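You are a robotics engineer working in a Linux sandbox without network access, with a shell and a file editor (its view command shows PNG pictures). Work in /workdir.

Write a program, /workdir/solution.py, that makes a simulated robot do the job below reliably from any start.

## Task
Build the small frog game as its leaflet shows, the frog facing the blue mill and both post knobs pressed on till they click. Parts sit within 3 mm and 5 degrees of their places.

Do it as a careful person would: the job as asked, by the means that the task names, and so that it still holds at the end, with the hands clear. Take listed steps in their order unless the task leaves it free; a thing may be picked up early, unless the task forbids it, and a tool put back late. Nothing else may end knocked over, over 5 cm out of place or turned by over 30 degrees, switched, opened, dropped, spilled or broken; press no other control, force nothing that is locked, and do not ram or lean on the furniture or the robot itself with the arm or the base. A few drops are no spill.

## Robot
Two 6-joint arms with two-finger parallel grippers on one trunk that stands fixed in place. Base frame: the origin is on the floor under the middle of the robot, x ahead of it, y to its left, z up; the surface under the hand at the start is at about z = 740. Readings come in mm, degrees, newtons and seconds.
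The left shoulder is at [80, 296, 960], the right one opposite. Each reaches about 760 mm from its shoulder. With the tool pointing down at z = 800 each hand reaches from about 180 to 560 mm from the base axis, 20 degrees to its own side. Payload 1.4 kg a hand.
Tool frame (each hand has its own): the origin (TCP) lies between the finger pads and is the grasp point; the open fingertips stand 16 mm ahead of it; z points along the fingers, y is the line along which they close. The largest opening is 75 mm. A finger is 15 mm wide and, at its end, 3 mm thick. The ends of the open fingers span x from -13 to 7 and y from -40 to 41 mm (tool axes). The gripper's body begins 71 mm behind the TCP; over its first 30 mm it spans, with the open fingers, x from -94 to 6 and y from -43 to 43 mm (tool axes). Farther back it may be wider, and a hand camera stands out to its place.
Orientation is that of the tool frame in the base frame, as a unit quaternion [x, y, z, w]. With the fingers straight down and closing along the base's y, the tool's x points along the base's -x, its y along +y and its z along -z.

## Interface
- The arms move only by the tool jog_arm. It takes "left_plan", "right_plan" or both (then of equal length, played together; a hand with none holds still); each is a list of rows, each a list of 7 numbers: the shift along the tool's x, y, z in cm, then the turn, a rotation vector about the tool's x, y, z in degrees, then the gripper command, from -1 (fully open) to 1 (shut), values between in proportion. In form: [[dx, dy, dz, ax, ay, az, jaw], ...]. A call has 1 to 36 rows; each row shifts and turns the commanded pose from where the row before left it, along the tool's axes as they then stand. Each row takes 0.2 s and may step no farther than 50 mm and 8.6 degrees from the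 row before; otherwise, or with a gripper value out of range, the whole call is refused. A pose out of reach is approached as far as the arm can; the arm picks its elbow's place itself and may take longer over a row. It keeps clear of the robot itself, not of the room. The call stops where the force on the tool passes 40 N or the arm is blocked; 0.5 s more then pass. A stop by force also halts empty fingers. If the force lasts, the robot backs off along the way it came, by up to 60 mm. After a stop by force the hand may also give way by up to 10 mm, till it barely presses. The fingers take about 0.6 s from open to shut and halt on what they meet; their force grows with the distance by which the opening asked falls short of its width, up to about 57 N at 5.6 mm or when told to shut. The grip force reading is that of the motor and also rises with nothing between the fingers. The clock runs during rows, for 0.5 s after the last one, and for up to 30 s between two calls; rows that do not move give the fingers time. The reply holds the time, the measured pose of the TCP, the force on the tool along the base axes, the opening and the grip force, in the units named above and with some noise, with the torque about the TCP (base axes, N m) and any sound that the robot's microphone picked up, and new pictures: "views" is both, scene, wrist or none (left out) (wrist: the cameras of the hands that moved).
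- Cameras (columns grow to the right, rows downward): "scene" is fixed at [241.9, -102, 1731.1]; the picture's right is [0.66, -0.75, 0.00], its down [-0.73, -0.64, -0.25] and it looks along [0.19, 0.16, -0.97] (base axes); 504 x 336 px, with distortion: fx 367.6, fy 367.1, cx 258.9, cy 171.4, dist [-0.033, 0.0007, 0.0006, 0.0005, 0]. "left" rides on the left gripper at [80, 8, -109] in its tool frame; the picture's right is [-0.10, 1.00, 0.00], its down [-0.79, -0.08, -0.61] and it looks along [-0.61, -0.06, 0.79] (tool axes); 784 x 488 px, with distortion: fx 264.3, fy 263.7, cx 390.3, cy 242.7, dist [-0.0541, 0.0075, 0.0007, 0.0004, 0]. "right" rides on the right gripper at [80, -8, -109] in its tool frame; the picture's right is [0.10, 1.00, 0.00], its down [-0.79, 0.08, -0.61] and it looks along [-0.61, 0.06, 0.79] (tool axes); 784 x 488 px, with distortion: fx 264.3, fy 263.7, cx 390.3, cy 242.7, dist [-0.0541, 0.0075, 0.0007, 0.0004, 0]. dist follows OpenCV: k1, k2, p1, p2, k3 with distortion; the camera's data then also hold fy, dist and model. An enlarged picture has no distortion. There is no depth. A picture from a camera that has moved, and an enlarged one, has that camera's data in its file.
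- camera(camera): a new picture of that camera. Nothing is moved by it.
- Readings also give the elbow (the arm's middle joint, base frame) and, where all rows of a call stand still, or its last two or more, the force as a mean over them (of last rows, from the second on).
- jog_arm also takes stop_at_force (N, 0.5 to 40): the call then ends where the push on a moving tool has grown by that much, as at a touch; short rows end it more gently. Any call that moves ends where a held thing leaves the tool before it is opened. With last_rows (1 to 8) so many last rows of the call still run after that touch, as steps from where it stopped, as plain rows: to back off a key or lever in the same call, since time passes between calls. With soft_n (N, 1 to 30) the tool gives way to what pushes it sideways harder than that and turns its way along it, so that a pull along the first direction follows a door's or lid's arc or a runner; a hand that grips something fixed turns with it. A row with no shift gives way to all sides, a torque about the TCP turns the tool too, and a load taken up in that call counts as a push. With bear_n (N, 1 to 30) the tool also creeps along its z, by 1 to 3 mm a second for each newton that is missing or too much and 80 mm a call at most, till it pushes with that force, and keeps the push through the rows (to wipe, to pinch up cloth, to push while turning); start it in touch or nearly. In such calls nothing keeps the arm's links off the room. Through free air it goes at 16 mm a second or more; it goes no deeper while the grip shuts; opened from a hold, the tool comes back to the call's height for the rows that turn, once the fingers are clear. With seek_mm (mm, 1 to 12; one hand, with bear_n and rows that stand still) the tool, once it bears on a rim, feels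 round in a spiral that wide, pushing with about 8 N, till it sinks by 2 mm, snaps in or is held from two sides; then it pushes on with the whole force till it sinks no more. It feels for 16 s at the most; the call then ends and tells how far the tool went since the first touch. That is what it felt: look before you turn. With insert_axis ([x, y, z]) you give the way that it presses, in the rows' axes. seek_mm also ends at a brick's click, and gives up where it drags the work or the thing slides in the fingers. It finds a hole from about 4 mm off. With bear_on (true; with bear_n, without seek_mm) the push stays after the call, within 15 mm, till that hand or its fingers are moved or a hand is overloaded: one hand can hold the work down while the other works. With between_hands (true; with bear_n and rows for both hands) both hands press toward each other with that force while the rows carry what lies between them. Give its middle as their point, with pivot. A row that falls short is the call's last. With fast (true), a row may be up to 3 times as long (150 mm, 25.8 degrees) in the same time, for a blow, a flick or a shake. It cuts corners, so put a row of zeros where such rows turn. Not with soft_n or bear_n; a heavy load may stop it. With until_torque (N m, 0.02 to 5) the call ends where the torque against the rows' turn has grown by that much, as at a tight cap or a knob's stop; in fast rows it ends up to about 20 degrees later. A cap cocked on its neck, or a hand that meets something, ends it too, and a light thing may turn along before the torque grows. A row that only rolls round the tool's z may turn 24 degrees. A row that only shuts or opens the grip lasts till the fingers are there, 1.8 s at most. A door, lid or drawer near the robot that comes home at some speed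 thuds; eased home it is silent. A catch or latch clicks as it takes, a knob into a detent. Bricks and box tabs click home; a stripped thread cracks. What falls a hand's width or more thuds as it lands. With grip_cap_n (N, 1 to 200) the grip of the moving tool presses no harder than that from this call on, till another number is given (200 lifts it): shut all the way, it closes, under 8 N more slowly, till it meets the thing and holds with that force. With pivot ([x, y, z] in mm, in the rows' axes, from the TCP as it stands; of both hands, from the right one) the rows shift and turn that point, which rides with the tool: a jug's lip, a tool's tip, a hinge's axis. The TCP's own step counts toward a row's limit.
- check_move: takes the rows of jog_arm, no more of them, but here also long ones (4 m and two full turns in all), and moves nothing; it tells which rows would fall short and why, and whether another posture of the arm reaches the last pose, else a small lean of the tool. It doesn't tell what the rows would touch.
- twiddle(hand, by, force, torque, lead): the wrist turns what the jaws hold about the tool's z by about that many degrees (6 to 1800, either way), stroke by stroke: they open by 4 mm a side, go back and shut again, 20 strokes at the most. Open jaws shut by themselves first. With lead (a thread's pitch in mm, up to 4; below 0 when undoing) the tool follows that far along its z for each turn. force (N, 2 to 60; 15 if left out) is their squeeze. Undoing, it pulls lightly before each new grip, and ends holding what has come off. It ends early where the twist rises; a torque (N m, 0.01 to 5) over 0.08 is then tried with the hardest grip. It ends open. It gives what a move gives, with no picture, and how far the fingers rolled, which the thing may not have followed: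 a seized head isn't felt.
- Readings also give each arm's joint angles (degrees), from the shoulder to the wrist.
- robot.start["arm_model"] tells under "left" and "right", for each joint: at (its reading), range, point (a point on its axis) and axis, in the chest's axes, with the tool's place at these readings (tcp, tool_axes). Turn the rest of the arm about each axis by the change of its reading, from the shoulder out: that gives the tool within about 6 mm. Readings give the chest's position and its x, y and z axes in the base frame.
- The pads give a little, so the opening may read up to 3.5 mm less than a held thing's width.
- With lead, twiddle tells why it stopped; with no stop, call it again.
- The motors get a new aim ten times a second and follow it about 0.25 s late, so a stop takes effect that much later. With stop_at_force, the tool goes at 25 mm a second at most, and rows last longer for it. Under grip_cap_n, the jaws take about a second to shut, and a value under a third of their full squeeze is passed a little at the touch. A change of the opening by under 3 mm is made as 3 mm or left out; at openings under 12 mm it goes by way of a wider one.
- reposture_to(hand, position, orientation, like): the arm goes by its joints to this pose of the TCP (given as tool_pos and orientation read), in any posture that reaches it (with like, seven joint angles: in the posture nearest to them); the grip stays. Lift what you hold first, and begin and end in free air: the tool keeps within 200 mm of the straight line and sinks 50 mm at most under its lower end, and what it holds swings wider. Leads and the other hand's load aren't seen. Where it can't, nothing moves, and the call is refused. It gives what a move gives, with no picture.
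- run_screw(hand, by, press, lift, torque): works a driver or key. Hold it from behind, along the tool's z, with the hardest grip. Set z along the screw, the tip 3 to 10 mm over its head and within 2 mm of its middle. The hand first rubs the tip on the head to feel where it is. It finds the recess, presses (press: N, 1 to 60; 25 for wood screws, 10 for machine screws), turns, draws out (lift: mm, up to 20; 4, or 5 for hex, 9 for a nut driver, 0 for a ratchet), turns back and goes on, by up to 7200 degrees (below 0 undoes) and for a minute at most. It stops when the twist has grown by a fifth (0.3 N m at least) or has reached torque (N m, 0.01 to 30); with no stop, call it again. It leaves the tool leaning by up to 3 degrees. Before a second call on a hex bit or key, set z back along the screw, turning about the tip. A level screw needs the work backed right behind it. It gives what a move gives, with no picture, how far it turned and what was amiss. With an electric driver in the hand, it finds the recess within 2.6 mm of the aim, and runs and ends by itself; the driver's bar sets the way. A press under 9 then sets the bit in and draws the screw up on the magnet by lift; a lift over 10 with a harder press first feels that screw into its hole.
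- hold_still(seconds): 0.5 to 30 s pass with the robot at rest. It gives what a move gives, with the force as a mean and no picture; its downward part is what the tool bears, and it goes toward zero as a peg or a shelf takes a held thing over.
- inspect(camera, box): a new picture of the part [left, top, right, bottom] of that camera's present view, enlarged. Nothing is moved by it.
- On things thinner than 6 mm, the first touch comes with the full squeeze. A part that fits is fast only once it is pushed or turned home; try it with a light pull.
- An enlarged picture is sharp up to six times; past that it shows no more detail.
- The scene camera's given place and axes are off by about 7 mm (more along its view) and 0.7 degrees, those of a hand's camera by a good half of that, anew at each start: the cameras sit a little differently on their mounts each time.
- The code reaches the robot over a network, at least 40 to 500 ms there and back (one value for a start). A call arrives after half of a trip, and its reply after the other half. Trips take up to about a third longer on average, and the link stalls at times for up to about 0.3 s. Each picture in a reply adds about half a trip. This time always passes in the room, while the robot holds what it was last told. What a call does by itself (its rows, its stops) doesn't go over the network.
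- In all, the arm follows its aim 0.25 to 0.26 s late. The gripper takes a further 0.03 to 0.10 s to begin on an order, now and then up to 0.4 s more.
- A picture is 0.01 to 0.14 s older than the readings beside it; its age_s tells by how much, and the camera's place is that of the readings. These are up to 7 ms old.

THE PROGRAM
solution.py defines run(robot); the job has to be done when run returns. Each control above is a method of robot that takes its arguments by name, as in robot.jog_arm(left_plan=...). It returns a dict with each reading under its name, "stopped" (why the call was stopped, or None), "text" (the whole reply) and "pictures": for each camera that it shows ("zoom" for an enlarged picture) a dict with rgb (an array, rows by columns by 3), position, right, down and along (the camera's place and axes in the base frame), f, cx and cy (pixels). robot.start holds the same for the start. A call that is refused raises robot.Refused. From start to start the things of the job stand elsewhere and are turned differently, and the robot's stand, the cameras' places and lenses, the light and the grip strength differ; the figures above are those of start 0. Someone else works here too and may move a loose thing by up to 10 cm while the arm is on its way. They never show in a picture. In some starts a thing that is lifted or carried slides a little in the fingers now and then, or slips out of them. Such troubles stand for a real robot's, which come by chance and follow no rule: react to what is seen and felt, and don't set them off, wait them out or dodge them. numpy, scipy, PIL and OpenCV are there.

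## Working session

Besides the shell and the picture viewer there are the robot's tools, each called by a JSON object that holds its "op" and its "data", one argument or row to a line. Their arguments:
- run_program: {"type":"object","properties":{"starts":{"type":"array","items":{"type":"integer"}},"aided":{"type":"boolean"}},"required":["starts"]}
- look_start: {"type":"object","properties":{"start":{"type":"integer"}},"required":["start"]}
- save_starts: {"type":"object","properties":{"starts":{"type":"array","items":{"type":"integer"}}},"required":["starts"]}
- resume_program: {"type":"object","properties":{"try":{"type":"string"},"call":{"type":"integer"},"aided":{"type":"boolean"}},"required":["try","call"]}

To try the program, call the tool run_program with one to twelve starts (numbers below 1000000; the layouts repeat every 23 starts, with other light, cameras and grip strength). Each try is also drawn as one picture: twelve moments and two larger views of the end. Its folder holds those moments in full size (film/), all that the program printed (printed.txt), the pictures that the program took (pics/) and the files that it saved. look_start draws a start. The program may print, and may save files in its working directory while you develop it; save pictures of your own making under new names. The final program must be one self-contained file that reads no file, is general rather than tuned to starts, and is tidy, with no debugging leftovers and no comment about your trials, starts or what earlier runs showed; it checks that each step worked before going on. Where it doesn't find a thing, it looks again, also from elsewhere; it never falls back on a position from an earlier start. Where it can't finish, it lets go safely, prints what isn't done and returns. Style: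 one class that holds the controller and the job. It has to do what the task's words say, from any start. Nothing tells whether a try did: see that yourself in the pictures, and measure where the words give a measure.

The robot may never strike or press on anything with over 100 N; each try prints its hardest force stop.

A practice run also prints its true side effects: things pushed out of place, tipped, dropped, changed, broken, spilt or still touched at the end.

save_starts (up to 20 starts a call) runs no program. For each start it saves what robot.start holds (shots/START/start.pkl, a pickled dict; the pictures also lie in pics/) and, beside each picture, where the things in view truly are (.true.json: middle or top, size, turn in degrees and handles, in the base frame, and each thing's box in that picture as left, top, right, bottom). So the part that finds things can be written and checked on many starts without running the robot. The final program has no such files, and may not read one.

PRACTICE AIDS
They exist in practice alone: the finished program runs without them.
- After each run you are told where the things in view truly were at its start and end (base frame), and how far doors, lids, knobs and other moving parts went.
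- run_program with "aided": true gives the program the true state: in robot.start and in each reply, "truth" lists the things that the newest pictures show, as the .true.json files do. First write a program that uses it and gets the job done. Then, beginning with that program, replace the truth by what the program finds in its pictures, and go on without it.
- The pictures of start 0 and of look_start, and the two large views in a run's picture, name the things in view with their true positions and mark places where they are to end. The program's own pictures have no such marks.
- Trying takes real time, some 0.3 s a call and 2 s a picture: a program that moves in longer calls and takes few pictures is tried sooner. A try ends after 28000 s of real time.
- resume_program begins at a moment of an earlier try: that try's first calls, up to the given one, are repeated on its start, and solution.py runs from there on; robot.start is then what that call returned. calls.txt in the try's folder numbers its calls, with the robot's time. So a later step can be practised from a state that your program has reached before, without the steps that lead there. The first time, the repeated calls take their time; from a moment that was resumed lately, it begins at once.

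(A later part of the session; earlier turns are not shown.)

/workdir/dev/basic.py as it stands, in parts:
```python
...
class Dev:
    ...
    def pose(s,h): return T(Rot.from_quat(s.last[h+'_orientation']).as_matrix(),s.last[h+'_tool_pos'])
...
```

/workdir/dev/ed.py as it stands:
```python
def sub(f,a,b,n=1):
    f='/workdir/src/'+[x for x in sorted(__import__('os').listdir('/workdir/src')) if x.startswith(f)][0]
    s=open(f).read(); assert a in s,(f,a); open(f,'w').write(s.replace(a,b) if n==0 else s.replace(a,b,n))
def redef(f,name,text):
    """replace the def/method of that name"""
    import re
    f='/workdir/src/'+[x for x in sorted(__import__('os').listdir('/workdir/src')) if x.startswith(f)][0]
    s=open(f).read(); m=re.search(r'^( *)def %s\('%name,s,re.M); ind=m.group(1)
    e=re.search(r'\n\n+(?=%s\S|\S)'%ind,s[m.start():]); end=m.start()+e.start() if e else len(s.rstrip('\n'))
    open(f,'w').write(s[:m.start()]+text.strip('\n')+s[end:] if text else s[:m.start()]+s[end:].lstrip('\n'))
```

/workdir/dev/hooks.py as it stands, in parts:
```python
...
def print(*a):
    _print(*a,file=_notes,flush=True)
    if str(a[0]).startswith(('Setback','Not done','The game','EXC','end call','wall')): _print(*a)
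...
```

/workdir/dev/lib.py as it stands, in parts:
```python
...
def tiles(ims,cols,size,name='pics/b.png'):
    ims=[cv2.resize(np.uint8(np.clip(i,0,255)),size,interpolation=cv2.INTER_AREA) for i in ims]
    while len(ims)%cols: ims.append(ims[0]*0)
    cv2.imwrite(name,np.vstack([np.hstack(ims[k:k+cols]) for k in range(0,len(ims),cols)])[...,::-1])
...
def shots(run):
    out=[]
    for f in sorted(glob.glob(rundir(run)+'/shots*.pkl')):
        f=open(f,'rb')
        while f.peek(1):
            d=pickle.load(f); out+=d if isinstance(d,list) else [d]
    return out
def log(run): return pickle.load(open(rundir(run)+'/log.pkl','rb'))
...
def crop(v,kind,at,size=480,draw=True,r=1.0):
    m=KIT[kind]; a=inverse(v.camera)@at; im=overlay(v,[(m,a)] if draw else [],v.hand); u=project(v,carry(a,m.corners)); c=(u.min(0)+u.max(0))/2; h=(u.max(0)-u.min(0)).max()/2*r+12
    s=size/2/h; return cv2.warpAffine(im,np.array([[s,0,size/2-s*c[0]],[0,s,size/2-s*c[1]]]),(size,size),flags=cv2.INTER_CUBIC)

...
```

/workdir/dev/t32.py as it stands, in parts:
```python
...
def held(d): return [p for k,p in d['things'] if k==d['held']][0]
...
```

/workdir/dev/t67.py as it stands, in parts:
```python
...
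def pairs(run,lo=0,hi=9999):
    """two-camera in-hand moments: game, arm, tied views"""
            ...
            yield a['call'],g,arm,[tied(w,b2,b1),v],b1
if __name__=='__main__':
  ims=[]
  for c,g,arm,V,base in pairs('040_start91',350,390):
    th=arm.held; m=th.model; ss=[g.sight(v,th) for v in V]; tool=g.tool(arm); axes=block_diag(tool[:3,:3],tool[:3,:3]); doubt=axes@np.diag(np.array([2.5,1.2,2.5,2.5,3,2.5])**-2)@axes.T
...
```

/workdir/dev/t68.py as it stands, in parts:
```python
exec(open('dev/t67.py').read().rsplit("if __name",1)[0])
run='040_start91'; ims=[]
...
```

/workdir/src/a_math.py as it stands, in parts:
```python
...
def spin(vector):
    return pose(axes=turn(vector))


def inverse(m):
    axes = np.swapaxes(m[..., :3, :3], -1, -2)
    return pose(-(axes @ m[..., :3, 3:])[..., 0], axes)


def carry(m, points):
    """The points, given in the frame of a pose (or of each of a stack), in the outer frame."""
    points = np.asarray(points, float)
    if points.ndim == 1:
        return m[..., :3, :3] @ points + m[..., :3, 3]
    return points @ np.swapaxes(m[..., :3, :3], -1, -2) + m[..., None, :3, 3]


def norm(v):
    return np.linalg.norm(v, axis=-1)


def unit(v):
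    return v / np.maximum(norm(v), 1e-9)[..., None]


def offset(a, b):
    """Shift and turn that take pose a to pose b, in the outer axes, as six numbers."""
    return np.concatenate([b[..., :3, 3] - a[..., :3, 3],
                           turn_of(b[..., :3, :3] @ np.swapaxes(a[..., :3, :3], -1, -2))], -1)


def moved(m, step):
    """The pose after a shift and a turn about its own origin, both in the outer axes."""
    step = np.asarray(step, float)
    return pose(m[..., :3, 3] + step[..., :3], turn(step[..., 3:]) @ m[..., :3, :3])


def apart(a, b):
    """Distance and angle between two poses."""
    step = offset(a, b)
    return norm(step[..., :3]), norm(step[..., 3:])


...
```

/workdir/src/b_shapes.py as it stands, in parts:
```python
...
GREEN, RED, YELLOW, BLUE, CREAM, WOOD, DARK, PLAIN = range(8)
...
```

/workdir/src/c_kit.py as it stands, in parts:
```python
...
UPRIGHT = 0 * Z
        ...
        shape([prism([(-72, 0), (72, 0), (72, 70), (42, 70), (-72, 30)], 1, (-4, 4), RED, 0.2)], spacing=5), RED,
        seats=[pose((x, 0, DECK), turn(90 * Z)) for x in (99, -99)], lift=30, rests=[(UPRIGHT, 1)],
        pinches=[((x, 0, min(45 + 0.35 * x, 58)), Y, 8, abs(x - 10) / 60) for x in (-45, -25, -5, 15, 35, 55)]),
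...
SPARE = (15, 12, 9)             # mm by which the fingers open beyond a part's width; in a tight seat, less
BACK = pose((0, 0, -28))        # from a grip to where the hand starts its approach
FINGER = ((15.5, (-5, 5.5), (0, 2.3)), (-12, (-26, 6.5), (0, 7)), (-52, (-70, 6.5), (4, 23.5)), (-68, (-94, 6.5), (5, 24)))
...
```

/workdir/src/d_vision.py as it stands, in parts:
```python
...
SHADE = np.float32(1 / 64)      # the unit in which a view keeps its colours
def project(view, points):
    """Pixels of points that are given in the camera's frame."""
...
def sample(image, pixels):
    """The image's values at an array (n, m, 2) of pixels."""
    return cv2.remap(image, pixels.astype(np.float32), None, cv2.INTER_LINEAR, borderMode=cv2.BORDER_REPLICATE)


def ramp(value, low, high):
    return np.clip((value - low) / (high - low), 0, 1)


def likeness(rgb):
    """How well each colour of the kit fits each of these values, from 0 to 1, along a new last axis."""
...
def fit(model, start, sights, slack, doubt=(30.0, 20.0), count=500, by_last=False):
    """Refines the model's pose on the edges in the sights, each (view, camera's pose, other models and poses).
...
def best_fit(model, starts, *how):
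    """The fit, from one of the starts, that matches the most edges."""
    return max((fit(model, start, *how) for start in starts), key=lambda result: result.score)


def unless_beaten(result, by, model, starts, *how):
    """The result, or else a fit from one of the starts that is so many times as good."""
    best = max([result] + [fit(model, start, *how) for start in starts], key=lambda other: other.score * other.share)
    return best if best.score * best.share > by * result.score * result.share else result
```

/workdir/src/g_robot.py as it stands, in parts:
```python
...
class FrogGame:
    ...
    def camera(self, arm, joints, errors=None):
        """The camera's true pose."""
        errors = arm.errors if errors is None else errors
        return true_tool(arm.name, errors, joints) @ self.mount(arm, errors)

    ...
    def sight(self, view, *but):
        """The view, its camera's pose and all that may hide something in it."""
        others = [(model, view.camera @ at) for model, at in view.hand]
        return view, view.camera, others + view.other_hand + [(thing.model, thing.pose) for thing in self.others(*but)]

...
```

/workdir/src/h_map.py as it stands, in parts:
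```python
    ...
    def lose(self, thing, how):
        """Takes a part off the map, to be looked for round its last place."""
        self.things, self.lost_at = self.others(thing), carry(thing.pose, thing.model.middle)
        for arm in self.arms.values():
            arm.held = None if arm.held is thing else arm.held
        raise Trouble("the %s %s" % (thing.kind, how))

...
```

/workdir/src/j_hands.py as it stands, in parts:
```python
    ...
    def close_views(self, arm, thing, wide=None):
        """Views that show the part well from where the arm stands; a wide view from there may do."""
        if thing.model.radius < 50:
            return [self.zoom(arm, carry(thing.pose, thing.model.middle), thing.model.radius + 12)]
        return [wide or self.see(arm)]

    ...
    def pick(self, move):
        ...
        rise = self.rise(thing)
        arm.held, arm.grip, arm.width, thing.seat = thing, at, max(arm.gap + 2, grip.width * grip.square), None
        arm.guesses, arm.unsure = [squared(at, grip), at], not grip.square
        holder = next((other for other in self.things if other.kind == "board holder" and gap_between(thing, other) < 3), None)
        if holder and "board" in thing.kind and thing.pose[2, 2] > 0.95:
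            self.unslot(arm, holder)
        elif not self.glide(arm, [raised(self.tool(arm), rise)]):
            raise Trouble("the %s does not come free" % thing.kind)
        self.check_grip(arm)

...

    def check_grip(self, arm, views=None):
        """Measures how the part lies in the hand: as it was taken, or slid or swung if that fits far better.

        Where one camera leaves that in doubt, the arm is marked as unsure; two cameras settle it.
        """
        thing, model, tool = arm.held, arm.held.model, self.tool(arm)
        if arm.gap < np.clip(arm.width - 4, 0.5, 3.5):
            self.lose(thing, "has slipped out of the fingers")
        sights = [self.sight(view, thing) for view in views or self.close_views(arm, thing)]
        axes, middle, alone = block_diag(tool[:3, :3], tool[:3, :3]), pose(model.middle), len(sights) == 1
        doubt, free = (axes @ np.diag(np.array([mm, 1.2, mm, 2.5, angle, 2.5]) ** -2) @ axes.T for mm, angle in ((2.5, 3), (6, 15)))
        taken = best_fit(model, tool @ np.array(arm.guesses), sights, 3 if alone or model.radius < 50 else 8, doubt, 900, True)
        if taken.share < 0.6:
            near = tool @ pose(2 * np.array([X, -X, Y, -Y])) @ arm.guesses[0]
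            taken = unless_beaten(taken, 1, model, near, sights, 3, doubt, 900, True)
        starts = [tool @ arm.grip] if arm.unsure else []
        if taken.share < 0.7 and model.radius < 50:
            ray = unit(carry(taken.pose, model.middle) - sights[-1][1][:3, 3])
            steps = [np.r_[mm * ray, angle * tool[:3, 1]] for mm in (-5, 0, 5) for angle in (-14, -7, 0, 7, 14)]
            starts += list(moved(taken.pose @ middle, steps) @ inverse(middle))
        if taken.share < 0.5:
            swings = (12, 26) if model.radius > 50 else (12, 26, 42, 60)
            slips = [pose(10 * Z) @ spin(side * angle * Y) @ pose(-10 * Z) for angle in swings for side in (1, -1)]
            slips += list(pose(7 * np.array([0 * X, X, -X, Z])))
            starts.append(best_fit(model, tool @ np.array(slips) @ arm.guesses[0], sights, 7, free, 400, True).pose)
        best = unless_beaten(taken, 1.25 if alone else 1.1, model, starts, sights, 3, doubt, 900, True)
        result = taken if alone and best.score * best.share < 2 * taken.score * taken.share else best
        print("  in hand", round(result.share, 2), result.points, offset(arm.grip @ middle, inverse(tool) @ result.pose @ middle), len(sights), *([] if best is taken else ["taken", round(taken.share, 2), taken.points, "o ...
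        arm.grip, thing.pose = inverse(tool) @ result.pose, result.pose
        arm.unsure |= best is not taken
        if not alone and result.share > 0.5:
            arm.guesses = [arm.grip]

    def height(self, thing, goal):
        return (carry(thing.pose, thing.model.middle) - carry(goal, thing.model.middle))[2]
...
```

View /workdir/pics/b.png

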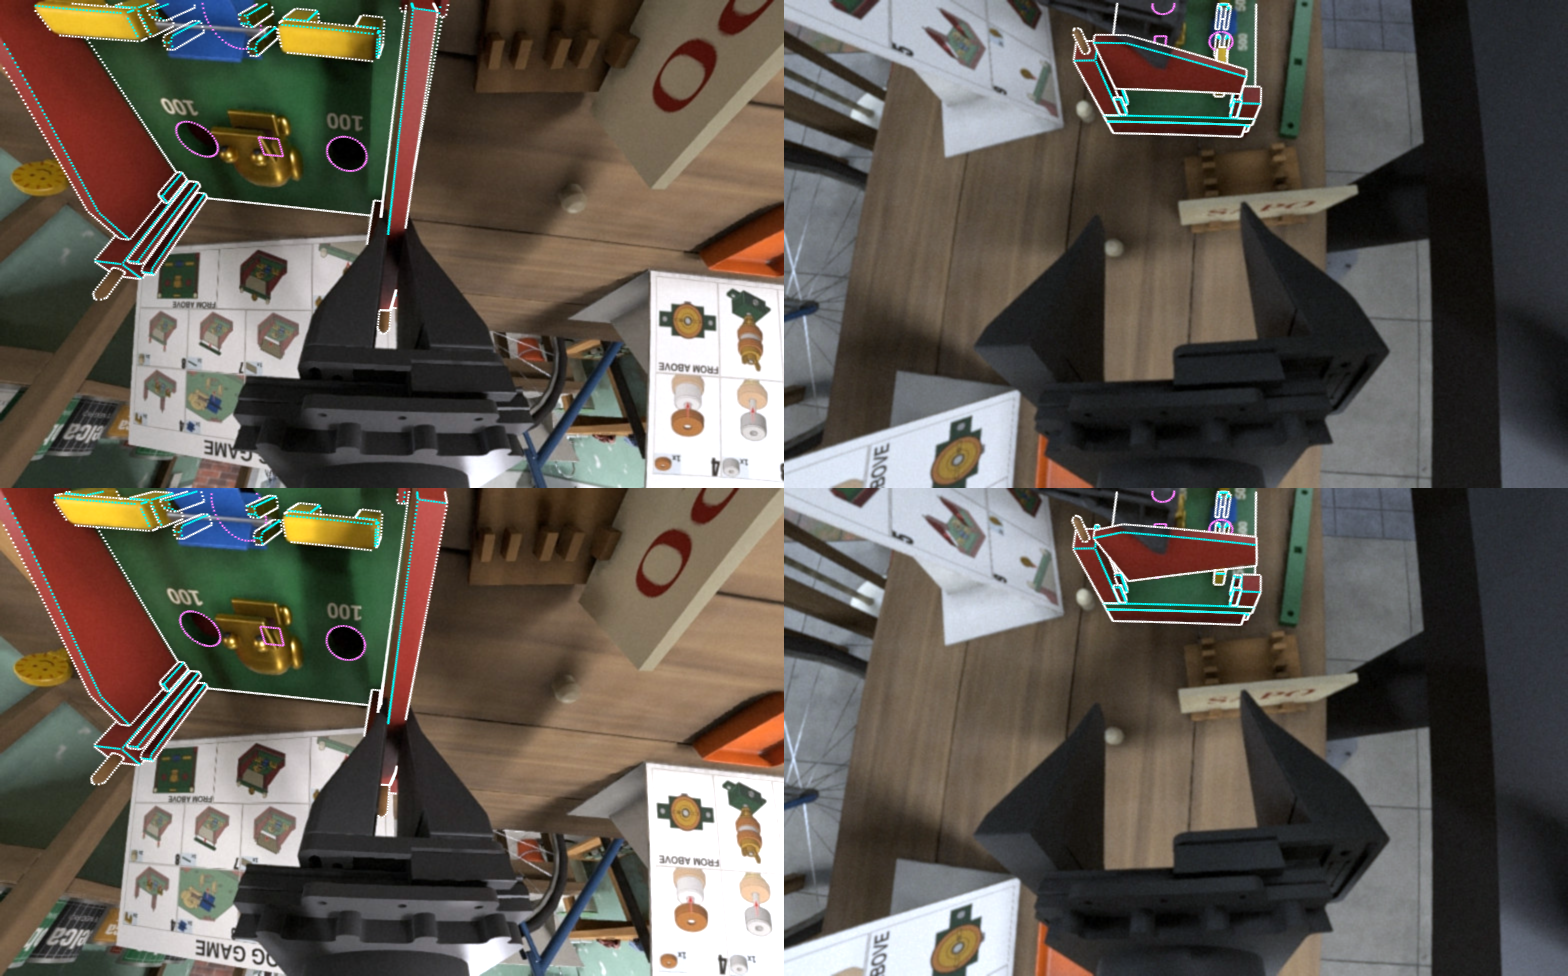

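```bash
cd /workdir && export OMP_NUM_THREADS=1 && python3 - <<'E'
exec(open('/workdir/dev/ed.py').read())
sub('d','''def unless_beaten(''','''def hopped(result, about, steps, model, *how):
    """The result, fitted anew from these steps (shifts and turns in the frame about) to either side, for as long as that pays."""
    hops = about @ moved(np.eye(4), np.vstack([steps, np.negative(steps)])) @ inverse(about)
    for _ in range(4):
        before, result = result, unless_beaten(result, 1.08, model, hops @ result.pose if result.share < 0.8 else [], *how)
        if result is before:
            break
    return result


def unless_beaten(''')
redef('j','check_grip','''
    def check_grip(self, arm, views=None):
        """Measures how the part lies in the hand: as it was taken, or slid or swung between the pads if that fits better.

        The hand's own camera hardly sees such a slide: with it alone that has to fit far better, and leaves the arm unsure.
        """
        thing, model, tool = arm.held, arm.held.model, self.tool(arm)
        if arm.gap < np.clip(arm.width - 4, 0.5, 3.5):
            self.lose(thing, "has slipped out of the fingers")
        sights = [self.sight(view, thing) for view in views or self.close_views(arm, thing)]
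        axes, middle, alone = block_diag(tool[:3, :3], tool[:3, :3]), pose(model.middle), len(sights) == 1
        doubt, free = (axes @ np.diag(np.array([mm, 1.2, mm, 2.5, angle, 2.5]) ** -2) @ axes.T for mm, angle in ((2.5, 3), (5, 12)))
        pads, steps, how = tool @ PADS, np.diag([2 if alone else 4, 2, 4, 4, 5, 3]), (sights, 3, doubt, 900, True)
        taken = best_fit(model, tool @ np.array(arm.guesses + [arm.grip] * (not alone)), *how)
        taken = hopped(taken, pads, steps[[0, 1, 3, 5]] if alone else steps, model, *how)
        starts = [tool @ arm.grip] if arm.unsure else []
        if taken.share < 0.7:
            ray = unit(carry(taken.pose, model.middle) - sights[-1][1][:3, 3])
            depths = (-5, 0, 5) if model.radius < 50 else (0,)
            starts += [pose(mm * ray) @ pads @ spin(angle * Y) @ inverse(pads) @ taken.pose for mm in depths for angle in (-14, -7, 0, 7, 14)]
        if taken.share < 0.5:
            swings = (12, 26) if model.radius > 50 and alone else (12, 26, 42, 60)
            slips = [spin(side * angle * Y) for angle in swings for side in (1, -1)] + list(pose(7 * np.array([0 * X, X, -X, Z])))
            starts.append(best_fit(model, pads @ np.array(slips) @ inverse(PADS) @ arm.guesses[0], sights, 7, free, 400, True).pose)
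        best = unless_beaten(taken, 1.25 if alone else 1.1, model, starts, *how)
        if best is not taken and not alone:
            best = hopped(best, pads, steps, model, *how)
        result = taken if alone and best.score * best.share < 2 * taken.score * taken.share else best
        print("  in hand", round(result.share, 2), result.points, offset(arm.grip @ middle, inverse(tool) @ result.pose @ middle), len(sights), *([] if best is taken else ["taken", round(taken.share, 2), taken.points, "other", round(best.share, 2), best.points, offset(inverse(tool) @ taken.pose @ middle, inverse(tool) @ best.pose @ middle)]))  # DEV
        arm.grip, thing.pose = inverse(tool) @ result.pose, result.pose
        arm.unsure |= best is not taken
        if not alone:
            arm.guesses = [arm.grip]
''')
sub('c','BACK = pose','PADS = pose((0, 0, 10))         # where the fingertips press\nBACK = pose')
E
cat > dev/t69.py <<'E'
exec(open('dev/t67.py').read().rsplit("if __name",1)[0])
import io,contextlib
for run in sys.argv[1:]:
  S=shots(run); out=[]; last=None
  for c,g,arm,V,base in pairs(run):
    th=arm.held; m=th.model; i=[t is th for t in g.things].index(True); ss=[g.sight(v,th) for v in V]; tool=g.tool(arm)
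    nx=[d for d in S if d['call']>c+1 and d['arm']==arm.name][0]; old=None
    if nx['held']: old=tool@inverse(g.tool(arm,nx['joints']))@nx['things'][i][1]
    key=arm.guesses[0].tobytes()
    if last and (last[0]==key or run=='040_start91' and c>400): arm.grip,arm.guesses=last[1:]
    t0=time.time()
    with contextlib.redirect_stdout(io.StringIO()): g.check_grip(arm,V)
    last=(key,arm.grip,arm.guesses); sh=lambda p:'%d/%d'%tuple(100*fit(m,p,[s],1,(.3,.3),900).share for s in ss)
    o=offset(base@min(m.seats@m.same[:,None] if False else [s@a for s in m.seats for a in m.same],key=lambda s:apart(base@s,th.pose)[0]+apart(base@s,th.pose)[1]),th.pose)
    out.append('%d:%s'%(c,sh(th.pose))+('' if old is None else '(%s d%.0f)'%(sh(old),norm(carry(old,m.corners)-carry(th.pose,m.corners)).max())))
  print(run[4:],*out,flush=True)
E
(python3 dev/t69.py 040_start91 040_start68 040_start71 040_start74 039_start54 039_start68 038_start3 > /tmp/a.txt & python3 dev/t69.py 040_start77 040_start80 040_start81 040_start84 039_start61 039_start62 038_start14 > /tmp/b.txt; wait; cat /tmp/a.txt /tmp/b.txt)
```

```text
start91 319:52/65(53/61 d0) 323:70/72 352:70/31(43/79 d5) 355:58/37(34/78 d5) 368:55/35(61/69 d13) 372:70/30(47/59 d14) 383:75/44(47/58 d17) 388:78/31(45/54 d18) 400:84/32(47/45 d18) 404:78/32(54/36 d18) 422:77/32(31/45 d25) 427:72/32(38/37 d27) 436:82/27(43/19 d31) 442:80/29(9/49 d35) 447:79/26(8/47 d36) 459:85/22(6/42 d39) 476:86/21(41/10 d25) 481:78/21(39/8 d28) 503:81/0(33/25 d26) 509:79/55(34/19 d32) 523:75/12(7/13 d46) 529:72/48(10/7 d43) 539:82/43(8/11 d41) 552:72/17(10/10 d44) 557:76/50(11/13 d41)
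start68 297:76/78(80/77 d0) 302:64/80 331:69/77(69/72 d1) 334:54/75 408:60/76(61/75 d0) 414:60/74
start71 279:52/74(52/74 d1) 284:49/79 318:68/37(67/37 d0) 324:48/53 350:74/89(73/89 d0) 356:78/89
start74 268:47/72(46/70 d0) 274:44/80 303:82/40(82/40 d0) 308:78/45 335:58/85
start54 421:12/90(12/90 d0) 427:18/77 476:79/62(79/61 d0) 480:54/71 505:73/87
start68 584:34/74(2/73 d18) 631:37/78(39/76 d1) 637:30/71(27/72 d1) 643:25/62(28/58 d1) 671:2/39(6/22 d48) 682:3/67(4/28 d13) 688:0/71(7/22 d17)
start3 254:73/62(66/61 d0) 257:65/57 311:48/87(48/87 d0) 315:35/89 342:80/88 505:45/61(30/62 d5) 511:45/45(39/45 d5) 520:46/60(45/62 d5) 535:37/80(2/68 d23) 538:34/86(34/86 d0) 542:36/81
start77 315:41/80(41/78 d0) 321:35/82 350:44/68(59/48 d3) 355:49/59 387:81/87(74/87 d1) 393:77/89
start80 330:59/87(60/86 d0) 336:51/93 362:66/71(67/71 d0) 366:42/71 398:72/87
start81 333:45/81(45/77 d1) 339:27/87 531:60/71(61/69 d1) 535:46/73 590:58/85
start84 437:75/76(77/76 d1) 442:59/75 476:72/29(71/30 d0) 482:56/37 510:60/76
start61 373:38/59(33/66 d2) 377:30/63 410:76/42(78/45 d1) 415:67/39 443:48/90
start62 305:78/80(76/80 d0) 310:72/72 359:67/60(66/40 d7) 364:70/30 392:99/75
start14 703:40/76(23/79 d7) 706:26/82 730:65/74(65/72 d1) 735:53/80 761:75/71
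```

```bash
cd /workdir && export OMP_NUM_THREADS=1 && cat > dev/t70.py <<'E'
exec(open('dev/t67.py').read().rsplit("if __name",1)[0])
ims=[]
for a in sys.argv[1:]:
  run,c=a.split(':')
  for c,g,arm,V,base in pairs(run,int(c),int(c)):
    th=arm.held; g.check_grip(arm,V); ims+=[crop(v,th.kind,th.pose,480,r=r) for v,r in zip(V,(1.1,0.9))]
tiles(ims[::2]+ims[1::2],len(ims)//2,(480,480))
E
python3 dev/t70.py 040_start91:352 039_start54:421 040_start81:339 040_start84:476
```

```text
  in hand 0.68 326 [-2.73 -1.11 -4.51  1.85 -1.14  0.26] 2
  in hand 0.53 319 [ 1.26  0.2  -1.44 -0.02 -0.96 -0.11] 2
  in hand 0.66 350 [ 0.77  0.04 -0.52  0.2   0.24  0.02] 2
  in hand 0.52 340 [ 3.9   0.95 -3.53 -1.04 -7.44  4.06] 2
```

View /workdir/pics/b.png

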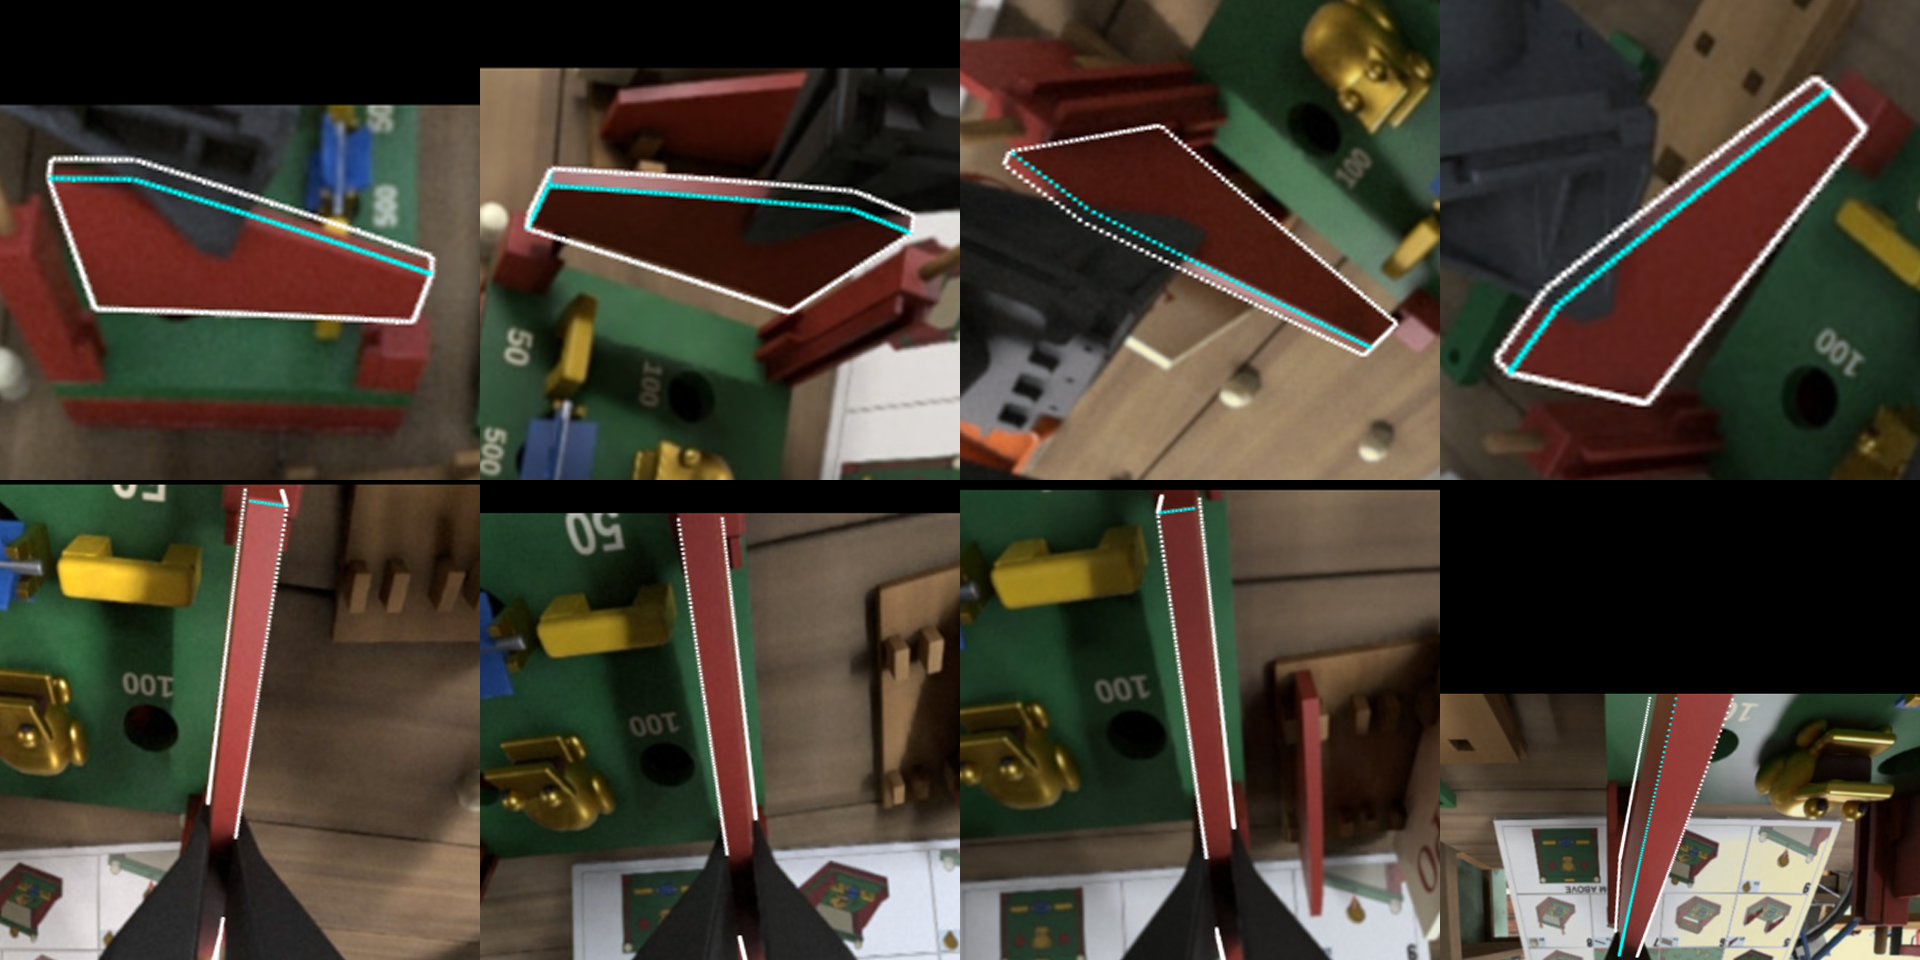

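```bash
cd /workdir && sed -n '1,128p' src/d_vision.py | sed -n '/^def likeness/,/^def [a-k]/p;/^def find_edges/,/^def fit/p' ; sed -n '/^def outline/,/^def hidden/p' src/b_shapes.py; sed -n '/^def visible_outline/,/^$/p' src/d_vision.py; head -12 src/d_vision.py
```

```text
def likeness(rgb):
    """How well each colour of the kit fits each of these values, from 0 to 1, along a new last axis."""
    r, g, b = np.moveaxis(np.log(rgb + 5), -1, 0)
    warm, cold, light = r - g, b - g, rgb.max(-1)
    return np.stack([
        ramp(warm, -0.04, -0.16) * ramp(cold, 0.08, -0.04),
        ramp(warm, 0.42, 0.58) * ramp(cold, -0.58, -0.42),
        ramp(cold, -0.56, -0.78) * ramp(warm, 0.7, 0.52) * ramp(warm - 0.5 * cold, 0.05, 0.25),
        ramp(cold, 0.12, 0.25) * ramp(warm, -0.04, -0.15),
        ramp(warm, 0.16, 0.11) * ramp(warm, -0.08, -0.03) * ramp(cold, -0.5, -0.38) * ramp(cold, -0.03, -0.1) * ramp(light, 35, 65),
        ramp(warm, 0.1, 0.17) * ramp(warm, 0.5, 0.4) * ramp(cold, -0.72, -0.6) * ramp(cold, -0.12, -0.24),
        ramp(cold, -0.22, -0.12) * ramp(cold, 0.25, 0.15) * ramp(np.abs(warm), 0.2, 0.1) * ramp(light, 130, 90),
        np.full_like(warm, 0.5)], -1)


def make_view(picture, balance=np.ones(3)):
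    """The picture with its colours balanced. What is too bright to have a colour is taken for cream."""
    rgb = picture["rgb"].astype(np.float32) * np.float32(balance)
    glare = (ramp(picture["rgb"].max(-1), 235.0, 252.0) * ramp(picture["rgb"].min(-1), 170.0, 200.0))[..., None]
    rgb = np.float32(rgb + glare * (rgb[..., 1:2] * (1.03, 1.0, 0.82) - rgb))
    axes = np.c_[picture["right"], picture["down"], picture["along"]]
    return Record(rgb=np.uint16(cv2.GaussianBlur(rgb, (0, 0), 0.6) / SHADE), size=np.array(rgb.shape[1::-1]),
                  focal=np.array([picture["f"], picture.get("fy", picture["f"])]),
                  centre=np.array([picture["cx"], picture["cy"]]), dist=picture.get("dist"), wobble=WOBBLE,
                  camera=pose(picture["position"], Rotation.from_matrix(axes).as_matrix()))


def tied(view, seen, at):
    """The view, with its camera moved so that what it shows at the pose seen comes to lie at the other pose."""
    return Record(**{**vars(view), "camera": at @ inverse(seen) @ view.camera, "wobble": 0.4})


def visible_outline(view, model, at, others, count):
    """About so many outline points of the model, which lies at that pose in the camera's frame."""
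    eye = inverse(at)[:3, 3]
    pixel = max(norm(eye - model.middle) - model.radius / 2, 40) / view.focal[0]
    line = outline(model, eye, max(2 * pixel, 16 * model.radius / count))
    line.points, line.across = carry(at, line.points), line.across @ at[:3, :3].T
    keep = (line.points[:, 2] > 25) & within(view, project(view, line.points), 3)
    for other, other_at in others:
        back = inverse(other_at)
        keep[keep] = ~hidden(other, back[:3, 3], carry(back, line.points[keep]))
    return Record(**{key: value[keep] for key, value in vars(line).items()})


def find_edges(view, line, reach, inward):
def find_edges(view, line, reach, inward):
    """For each outline point, the three best edges of the picture across it, within reach pixels.

    inward is what an edge counts that has the model's colour on both sides, or a dull colour for cream in the shade.
    """
    pixels = project(view, line.points)
    along = project(view, line.points + 0.05 * unit(np.cross(line.points, line.across))) - pixels
    normals = unit(along[:, ::-1] * (1, -1))
    normals *= np.sign((normals * (project(view, line.points + 0.05 * line.across) - pixels)).sum(1))[:, None]
    stride = max(0.5, reach / 16)
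    side = int(np.ceil(2.0 / stride))
    steps = np.arange(-int(reach / stride) - side - 1, int(reach / stride) + side + 2) * stride
    track = pixels[:, None] + steps[None, :, None] * normals[:, None]
    profile = sum(sample(view.rgb, track + k * unit(along)[:, None]) * SHADE for k in (-1, 0, 1)) / 3
    slope = ndimage.gaussian_filter1d(profile, max(0.7, 0.6 / stride), axis=1, order=1, mode="nearest")
    slope = np.sqrt((slope ** 2).sum(2) + 2 * slope.var(2) * 3)[:, side:-side]
    inner, outer = profile[:, :-2 * side], profile[:, 2 * side:]
    contrast = np.log(outer + 12) - np.log(inner + 12)
    strength = np.sqrt((contrast ** 2).mean(2) + 3 * contrast.var(2))
    rows = np.arange(len(pixels))
    like_in = likeness(inner)
    like_in[..., CREAM] = np.maximum(like_in[..., CREAM], inward * (1 - like_in[..., :CREAM].max(-1)))
    like_in, like_out = like_in[rows, :, line.colour], likeness(outer)[rows, :, line.colour]
    kind = line.kind[:, None]
    fits = np.where(kind == 1, like_in * (1 - (1 - inward) * like_out), np.where(
        kind == 2, like_in * (contrast.mean(2) < 0), inward * np.minimum(like_in, like_out)))
    weight = (strength ** 2 / (strength ** 2 + 0.12 ** 2) * (0.1 * inward + fits))[:, 1:-1]
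    before, here, after = slope[:, :-2], slope[:, 1:-1], slope[:, 2:]
    weight *= (here > before) & (here >= after) & (here > 0.25 * ndimage.maximum_filter1d(here, 2 * side + 1, axis=1))
    places = steps[side + 1:-side - 1] + stride * np.clip(0.5 * (after - before) / (2 * here - before - after + 1e-6), -0.5, 0.5)
    best = np.argsort(-weight, 1)[:, :3]
    return Record(pixels=pixels, normals=normals, places=np.take_along_axis(places, best, 1),
                  weights=np.take_along_axis(weight, best, 1))


def match_edges(view, points, edges, origin, swell, spread):
    """Misses (pixels), weights and the misses' slopes with respect to a shift and turn about the origin."""
    pixels = project(view, points)
    misses = edges.places - (((pixels - edges.pixels) * edges.normals).sum(1) + swell)[:, None]
    weights = edges.weights / (1 + (misses / spread) ** 2) ** 2
    pick = np.arange(len(points)), weights.argmax(1)
def outline(model, eye, spacing):
    """Points on the edges that the model shows to the eye: outer contours, creases and hole rims."""
    facing = (model.sides * unit(eye - model.ends.mean(1))[:, None]).sum(2)
    bend = (model.sides[:, 0] * model.sides[:, 1]).sum(1)
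    contour = (facing.max(1) > 0) & (facing.min(1) <= 0) & ~model.hole
    crease = (facing.min(1) > 0.08) & (bend < 0.6) & ~model.hole | model.hole & (facing[:, 0] > 0.15)
    edges = np.flatnonzero(contour | crease)
    spans = model.ends[edges, 1] - model.ends[edges, 0]
    lengths = norm(spans)
    counts = np.diff(np.round(np.r_[0, np.cumsum(lengths)] / spacing)).astype(int)
    k = np.repeat(np.arange(len(edges)), counts)
    shares = (np.arange(len(k)) - np.repeat(np.cumsum(counts) - counts, counts) + 0.5) / counts[k]
    e = edges[k]
    trim = np.minimum(model.fillet[e] / lengths[k], 0.3)
    points = model.ends[e, 0] + spans[k] * (trim + shares * (1 - 2 * trim))[:, None]
    ridge = model.sides[e].sum(1)
    across = unit(np.cross(spans[k], points - eye))
    across *= np.sign((across * np.where(model.hole[e, None], model.sides[e, 1], ridge)).sum(1) + 1e-9)[:, None]
    points += model.fillet[e, None] * (np.where(contour[e, None], across, unit(ridge)) - ridge / (1 + bend[e, None]))
    found = [(points, across, model.colour[e], np.where(model.hole[e], 2, contour[e]))]
    for piece in model.pieces:
        if piece.oval:
            middle, radii = piece.oval
            toward = (eye - middle) / radii
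            far = norm(toward)
            first = unit(np.cross(toward, (0.31, 0.57, 0.76)))
            count = max(6, int(2 * np.pi * radii.mean() / spacing))
            ball = toward / far ** 2 + ring(np.sqrt(max(1 - far ** -2, 0)), count) @ [first, np.cross(toward / far, first)]
            found.append((middle + ball * radii, unit(ball / radii), np.full(count, piece.colour), np.ones(count, int)))
    points, across, colours, kinds = (np.concatenate(column) for column in zip(*found))
    seen = ~hidden(model, eye, points)
    return Record(points=points[seen], across=across[seen], colour=colours[seen], kind=kinds[seen])

def visible_outline(view, model, at, others, count):
    """About so many outline points of the model, which lies at that pose in the camera's frame."""
    eye = inverse(at)[:3, 3]
    pixel = max(norm(eye - model.middle) - model.radius / 2, 40) / view.focal[0]
    line = outline(model, eye, max(2 * pixel, 16 * model.radius / count))
    line.points, line.across = carry(at, line.points), line.across @ at[:3, :3].T
    keep = (line.points[:, 2] > 25) & within(view, project(view, line.points), 3)
    for other, other_at in others:
        back = inverse(other_at)
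        keep[keep] = ~hidden(other, back[:3, 3], carry(back, line.points[keep]))
    return Record(**{key: value[keep] for key, value in vars(line).items()})


# ---------------------------------------------------------------- pictures

WOBBLE = 2.0        # mm by which views from different postures disagree
ROUGH = 0.2         # mm by which a model's edges may be off
SHADE = np.float32(1 / 64)      # the unit in which a view keeps its colours


def project(view, points):
    """Pixels of points that are given in the camera's frame."""
    xy = points[..., :2] / np.maximum(points[..., 2:], 1.0)
    if view.dist is not None:
```

```bash
cd /workdir && export OMP_NUM_THREADS=1 && cat > dev/t71.py <<'E'
exec(open('dev/t67.py').read().rsplit("if __name",1)[0])
import io,contextlib
np.set_printoptions(precision=2)
for a in sys.argv[1:]:
  run,c=a.split(':')
  for c,g,arm,V,base in pairs(run,int(c),int(c)):
    th=arm.held
    with contextlib.redirect_stdout(io.StringIO()): g.check_grip(arm,V)
    for v in V:
        eye=carry(inverse(th.pose),v.camera[:3,3]); s=np.sign(eye[1]); out=[]
        for z in (3,12,25):
            p=carry(inverse(v.camera)@th.pose,[(x,4*s,z) for x in (-50,-35,-20)]); rgb=np.median(sample(v.rgb,project(v,p))*SHADE,0); r,gg,b=np.log(rgb+5)
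            out.append('%s w%.2f c%.2f L%.1f'%(rgb.round().astype(int),r-gg,b-gg,likeness(rgb)[RED]))
        print(a[4:],'%.0f'%np.degrees(np.arcsin(abs(eye[1])/norm(eye))),*out,sep=' | ')
E
python3 dev/t71.py 040_start91:352 040_start91:383 039_start54:421 040_start81:339 040_start84:476 040_start77:321 039_start61:377 039_start62:364 040_start74:303
```

```text
Traceback (most recent call last):
  File "/workdir/dev/t71.py", line 12, in <module>
    p=carry(inverse(v.camera)@th.pose,[(x,4*s,z) for x in (-50,-35,-20)]); rgb=np.median(sample(v.rgb,project(v,p))*SHADE,0); r,gg,b=np.log(rgb+5)
                                                                                         ~~~~~~^^^^^^^^^^^^^^^^^^^^
  File "src/d_vision.py", line 36, in sample
    return cv2.remap(image, pixels.astype(np.float32), None, cv2.INTER_LINEAR, borderMode=cv2.BORDER_REPLICATE)
           ~~~~~~~~~^^^^^^^^^^^^^^^^^^^^^^^^^^^^^^^^^^^^^^^^^^^^^^^^^^^^^^^^^^^^^^^^^^^^^^^^^^^^^^^^^^^^^^^^^^^
cv2.error: OpenCV(4.12.0) /io/opencv/modules/imgproc/src/imgwarp.cpp:1821: error: (-215:Assertion failed) ((map1.type() == CV_32FC2 || map1.type() == CV_16SC2) && map2.empty()) || (map1.type() == CV_32FC1 && map2.type() == CV_32FC1) in function 'remap'
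```

```bash
cd /workdir && export OMP_NUM_THREADS=1 && sed -i 's/sample(v.rgb,project(v,p))\*SHADE/sample(v.rgb,project(v,p)[None])[0]*SHADE/' dev/t71.py && python3 dev/t71.py 040_start91:352 040_start91:383 039_start54:421 040_start81:339 040_start84:476 040_start77:321 039_start61:377 039_start62:364 040_start74:303
```

```text
start91:352 | 36 | [102  45  27] w0.77 c-0.45 L0.8 | [111  38  30] w0.99 c-0.19 L1.0 | [115  39  30] w1.01 c-0.23 L1.0
start91:352 | 3 | [93 68 39] w0.30 c-0.50 L0.0 | [92 66 38] w0.31 c-0.51 L0.0 | [100  61  37] w0.47 c-0.44 L0.3
start91:383 | 38 | [84 39 28] w0.70 c-0.30 L1.0 | [94 31 23] w1.02 c-0.24 L1.0 | [98 32 26] w1.02 c-0.19 L1.0
start91:383 | 1 | [118  54  40] w0.73 c-0.27 L1.0 | [122  58  44] w0.70 c-0.26 L1.0 | [117  54  39] w0.74 c-0.29 L1.0
start54:421 | 33 | [93 68 52] w0.29 c-0.24 L0.0 | [48 18  8] w0.84 c-0.60 L0.0 | [52 19  8] w0.87 c-0.60 L0.0
start54:421 | 3 | [95 82 60] w0.13 c-0.30 L0.0 | [109  77  58] w0.34 c-0.25 L0.0 | [127  72  57] w0.54 c-0.21 L0.7
start81:339 | 39 | [75 37 23] w0.66 c-0.39 L1.0 | [71 25 14] w0.94 c-0.46 L0.8 | [74 27 16] w0.88 c-0.41 L1.0
start81:339 | 3 | [86 82 57] w0.05 c-0.33 L0.0 | [97 76 58] w0.22 c-0.26 L0.0 | [108  71  54] w0.40 c-0.26 L0.0
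start84:476 | 36 | [81 37 29] w0.71 c-0.22 L1.0 | [95 36 28] w0.89 c-0.22 L1.0 | [99 35 29] w0.96 c-0.18 L1.0
start84:476 | 5 | [73 82 61] w-0.11 c-0.28 L0.0 | [76 71 51] w0.06 c-0.30 L0.0 | [90 50 40] w0.54 c-0.20 L0.7
start77:321 | 39 | [72 32 19] w0.74 c-0.42 L1.0 | [75 28 16] w0.88 c-0.45 L0.8 | [78 30 17] w0.88 c-0.44 L0.9
start77:321 | 2 | [108  96  72] w0.11 c-0.27 L0.0 | [119  99  76] w0.18 c-0.24 L0.0 | [126  89  70] w0.34 c-0.22 L0.0
start61:377 | 36 | [79 48 35] w0.45 c-0.30 L0.2 | [62 21  9] w0.97 c-0.57 L0.1 | [66 25 15] w0.86 c-0.39 L1.0
start61:377 | 3 | [80 72 51] w0.10 c-0.32 L0.0 | [95 77 61] w0.21 c-0.21 L0.0 | [105  64  50] w0.47 c-0.22 L0.3
start62:364 | 35 | [71 28 19] w0.83 c-0.34 L1.0 | [79 29 20] w0.92 c-0.30 L1.0 | [80 28 20] w0.96 c-0.25 L1.0
start62:364 | 3 | [74 36 29] w0.67 c-0.18 L1.0 | [50 27 24] w0.54 c-0.10 L0.7 | [24 19 13] w0.17 c-0.28 L0.0
start74:303 | 32 | [122  49  36] w0.85 c-0.28 L1.0 | [127  43  32] w1.00 c-0.28 L1.0 | [129  45  33] w0.99 c-0.26 L1.0
start74:303 | 5 | [41 58 39] w-0.30 c-0.34 L0.0 | [80 81 58] w-0.01 c-0.31 L0.0 | [99 66 44] w0.38 c-0.37 L0.0
```

```bash
cd /workdir && export OMP_NUM_THREADS=1 && sed -n '/^def shape/,/^def together/p' src/b_shapes.py | tail -8 && python3 - <<'E'
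exec(open('/workdir/dev/ed.py').read())
sub('d','ramp(warm, 0.42, 0.58) * ramp(cold, -0.58, -0.42)','ramp(warm, 0.42, 0.58) * ramp(cold + 0.6 * warm, -0.28, -0.12)')
sub('b','''outer contours, creases and hole rims."""
    facing = (model.sides * unit(eye - model.ends.mean(1))[:, None]).sum(2)''','''outer contours, creases and hole rims.

    A face that is seen under the model's glancing angle mirrors its surroundings, and counts as turned away.
    """
    facing = (model.sides * unit(eye - model.ends.mean(1))[:, None]).sum(2) - np.sin(np.radians(getattr(model, "glancing", 0)))''')
sub('c','lift=30, rests=[(UPRIGHT, 1)],','lift=30, rests=[(UPRIGHT, 1)], glancing=9,')
E
(python3 dev/t69.py 040_start91 040_start68 040_start71 040_start74 039_start54 039_start68 038_start3 > /tmp/a.txt & python3 dev/t69.py 040_start77 040_start80 040_start81 040_start84 039_start61 039_start62 038_start14 > /tmp/b.txt; wait; cat /tmp/a.txt /tmp/b.txt)
```

```text
                  ends=np.vstack([p.ends for p in drawn]), sides=np.vstack([p.sides for p in drawn]),
                  colour=np.repeat([p.colour for p in drawn], counts), fillet=np.repeat([p.fillet for p in drawn], counts),
                  hole=np.repeat(np.arange(len(drawn)) >= len(pieces), counts),
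                  balls=np.array([(*p.points.mean(0), norm(p.points - p.points.mean(0)).max()) for p in pieces]),
                  field=None, skin=skin_of(pieces, spacing) if spacing else None)


def together(models):
start91 319:67/74(50/59 d2) 323:64/77 352:82/83(45/79 d7) 355:69/82(32/74 d10) 368:67/80(61/65 d16) 372:81/76(47/57 d17) 383:78/77(48/66 d18) 388:80/73(46/61 d19) 400:84/74(47/50 d19) 404:80/77(52/40 d20) 422:77/70(31/44 d25) 427:73/76(37/37 d26) 436:83/64(44/38 d31) 442:76/65(9/13 d34) 447:79/62(8/26 d36) 459:83/58(6/17 d39) 476:83/53(42/1 d28) 481:78/76(38/8 d29) 503:89/28(34/0 d28) 509:79/10(37/4 d28) 523:78/16(6/10 d42) 529:71/48(9/8 d43) 539:80/42(8/10 d41) 552:70/21(9/8 d38) 557:75/50(10/11 d41)
start68 297:87/72(79/70 d2) 302:68/78 331:87/77(69/70 d4) 334:66/78 408:62/76(60/75 d0) 414:60/72
start71 279:44/42(44/45 d1) 284:45/47 318:67/54(60/53 d1) 324:55/69 350:73/89(73/89 d0) 356:79/89
start74 268:48/55(48/56 d0) 274:48/65 303:82/80(82/81 d0) 308:78/84 335:69/81
start54 421:45/65(19/67 d2) 427:45/61 476:87/60(79/60 d3) 480:63/63 505:73/87
start68 584:43/72(3/42 d18) 631:39/78(39/80 d1) 637:33/65(27/74 d2) 643:26/62(28/62 d1) 671:5/54(6/19 d5) 682:5/62(4/13 d7) 688:8/20(6/15 d5)
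start3 254:76/61(58/61 d1) 257:62/41 311:50/78(49/78 d0) 315:65/66 342:80/85 505:73/48(46/54 d6) 511:64/53(57/52 d4) 520:72/63(67/69 d5) 535:74/74(6/72 d23) 538:76/76(50/78 d3) 542:71/66
start77 315:56/64(55/54 d1) 321:41/68 350:65/65(63/68 d1) 355:48/73 387:82/87(74/87 d1) 393:77/88
start80 330:56/59(55/51 d3) 336:47/65 362:78/69(72/67 d1) 366:54/69 398:70/87
start81 333:47/51(43/48 d1) 339:35/61 531:74/71(60/61 d4) 535:61/73 590:63/81
start84 437:85/62(75/60 d3) 442:63/63 476:71/77(71/79 d1) 482:62/67 510:60/76
start61 373:84/51(69/60 d4) 377:66/65 410:73/78(72/80 d0) 415:67/78 443:51/88
start62 305:76/52(70/52 d2) 310:88/48 359:67/52(66/39 d6) 364:67/47 392:98/74
start14 703:34/79(24/78 d3) 706:20/83 730:70/60(74/49 d1) 735:58/59 761:91/42
```

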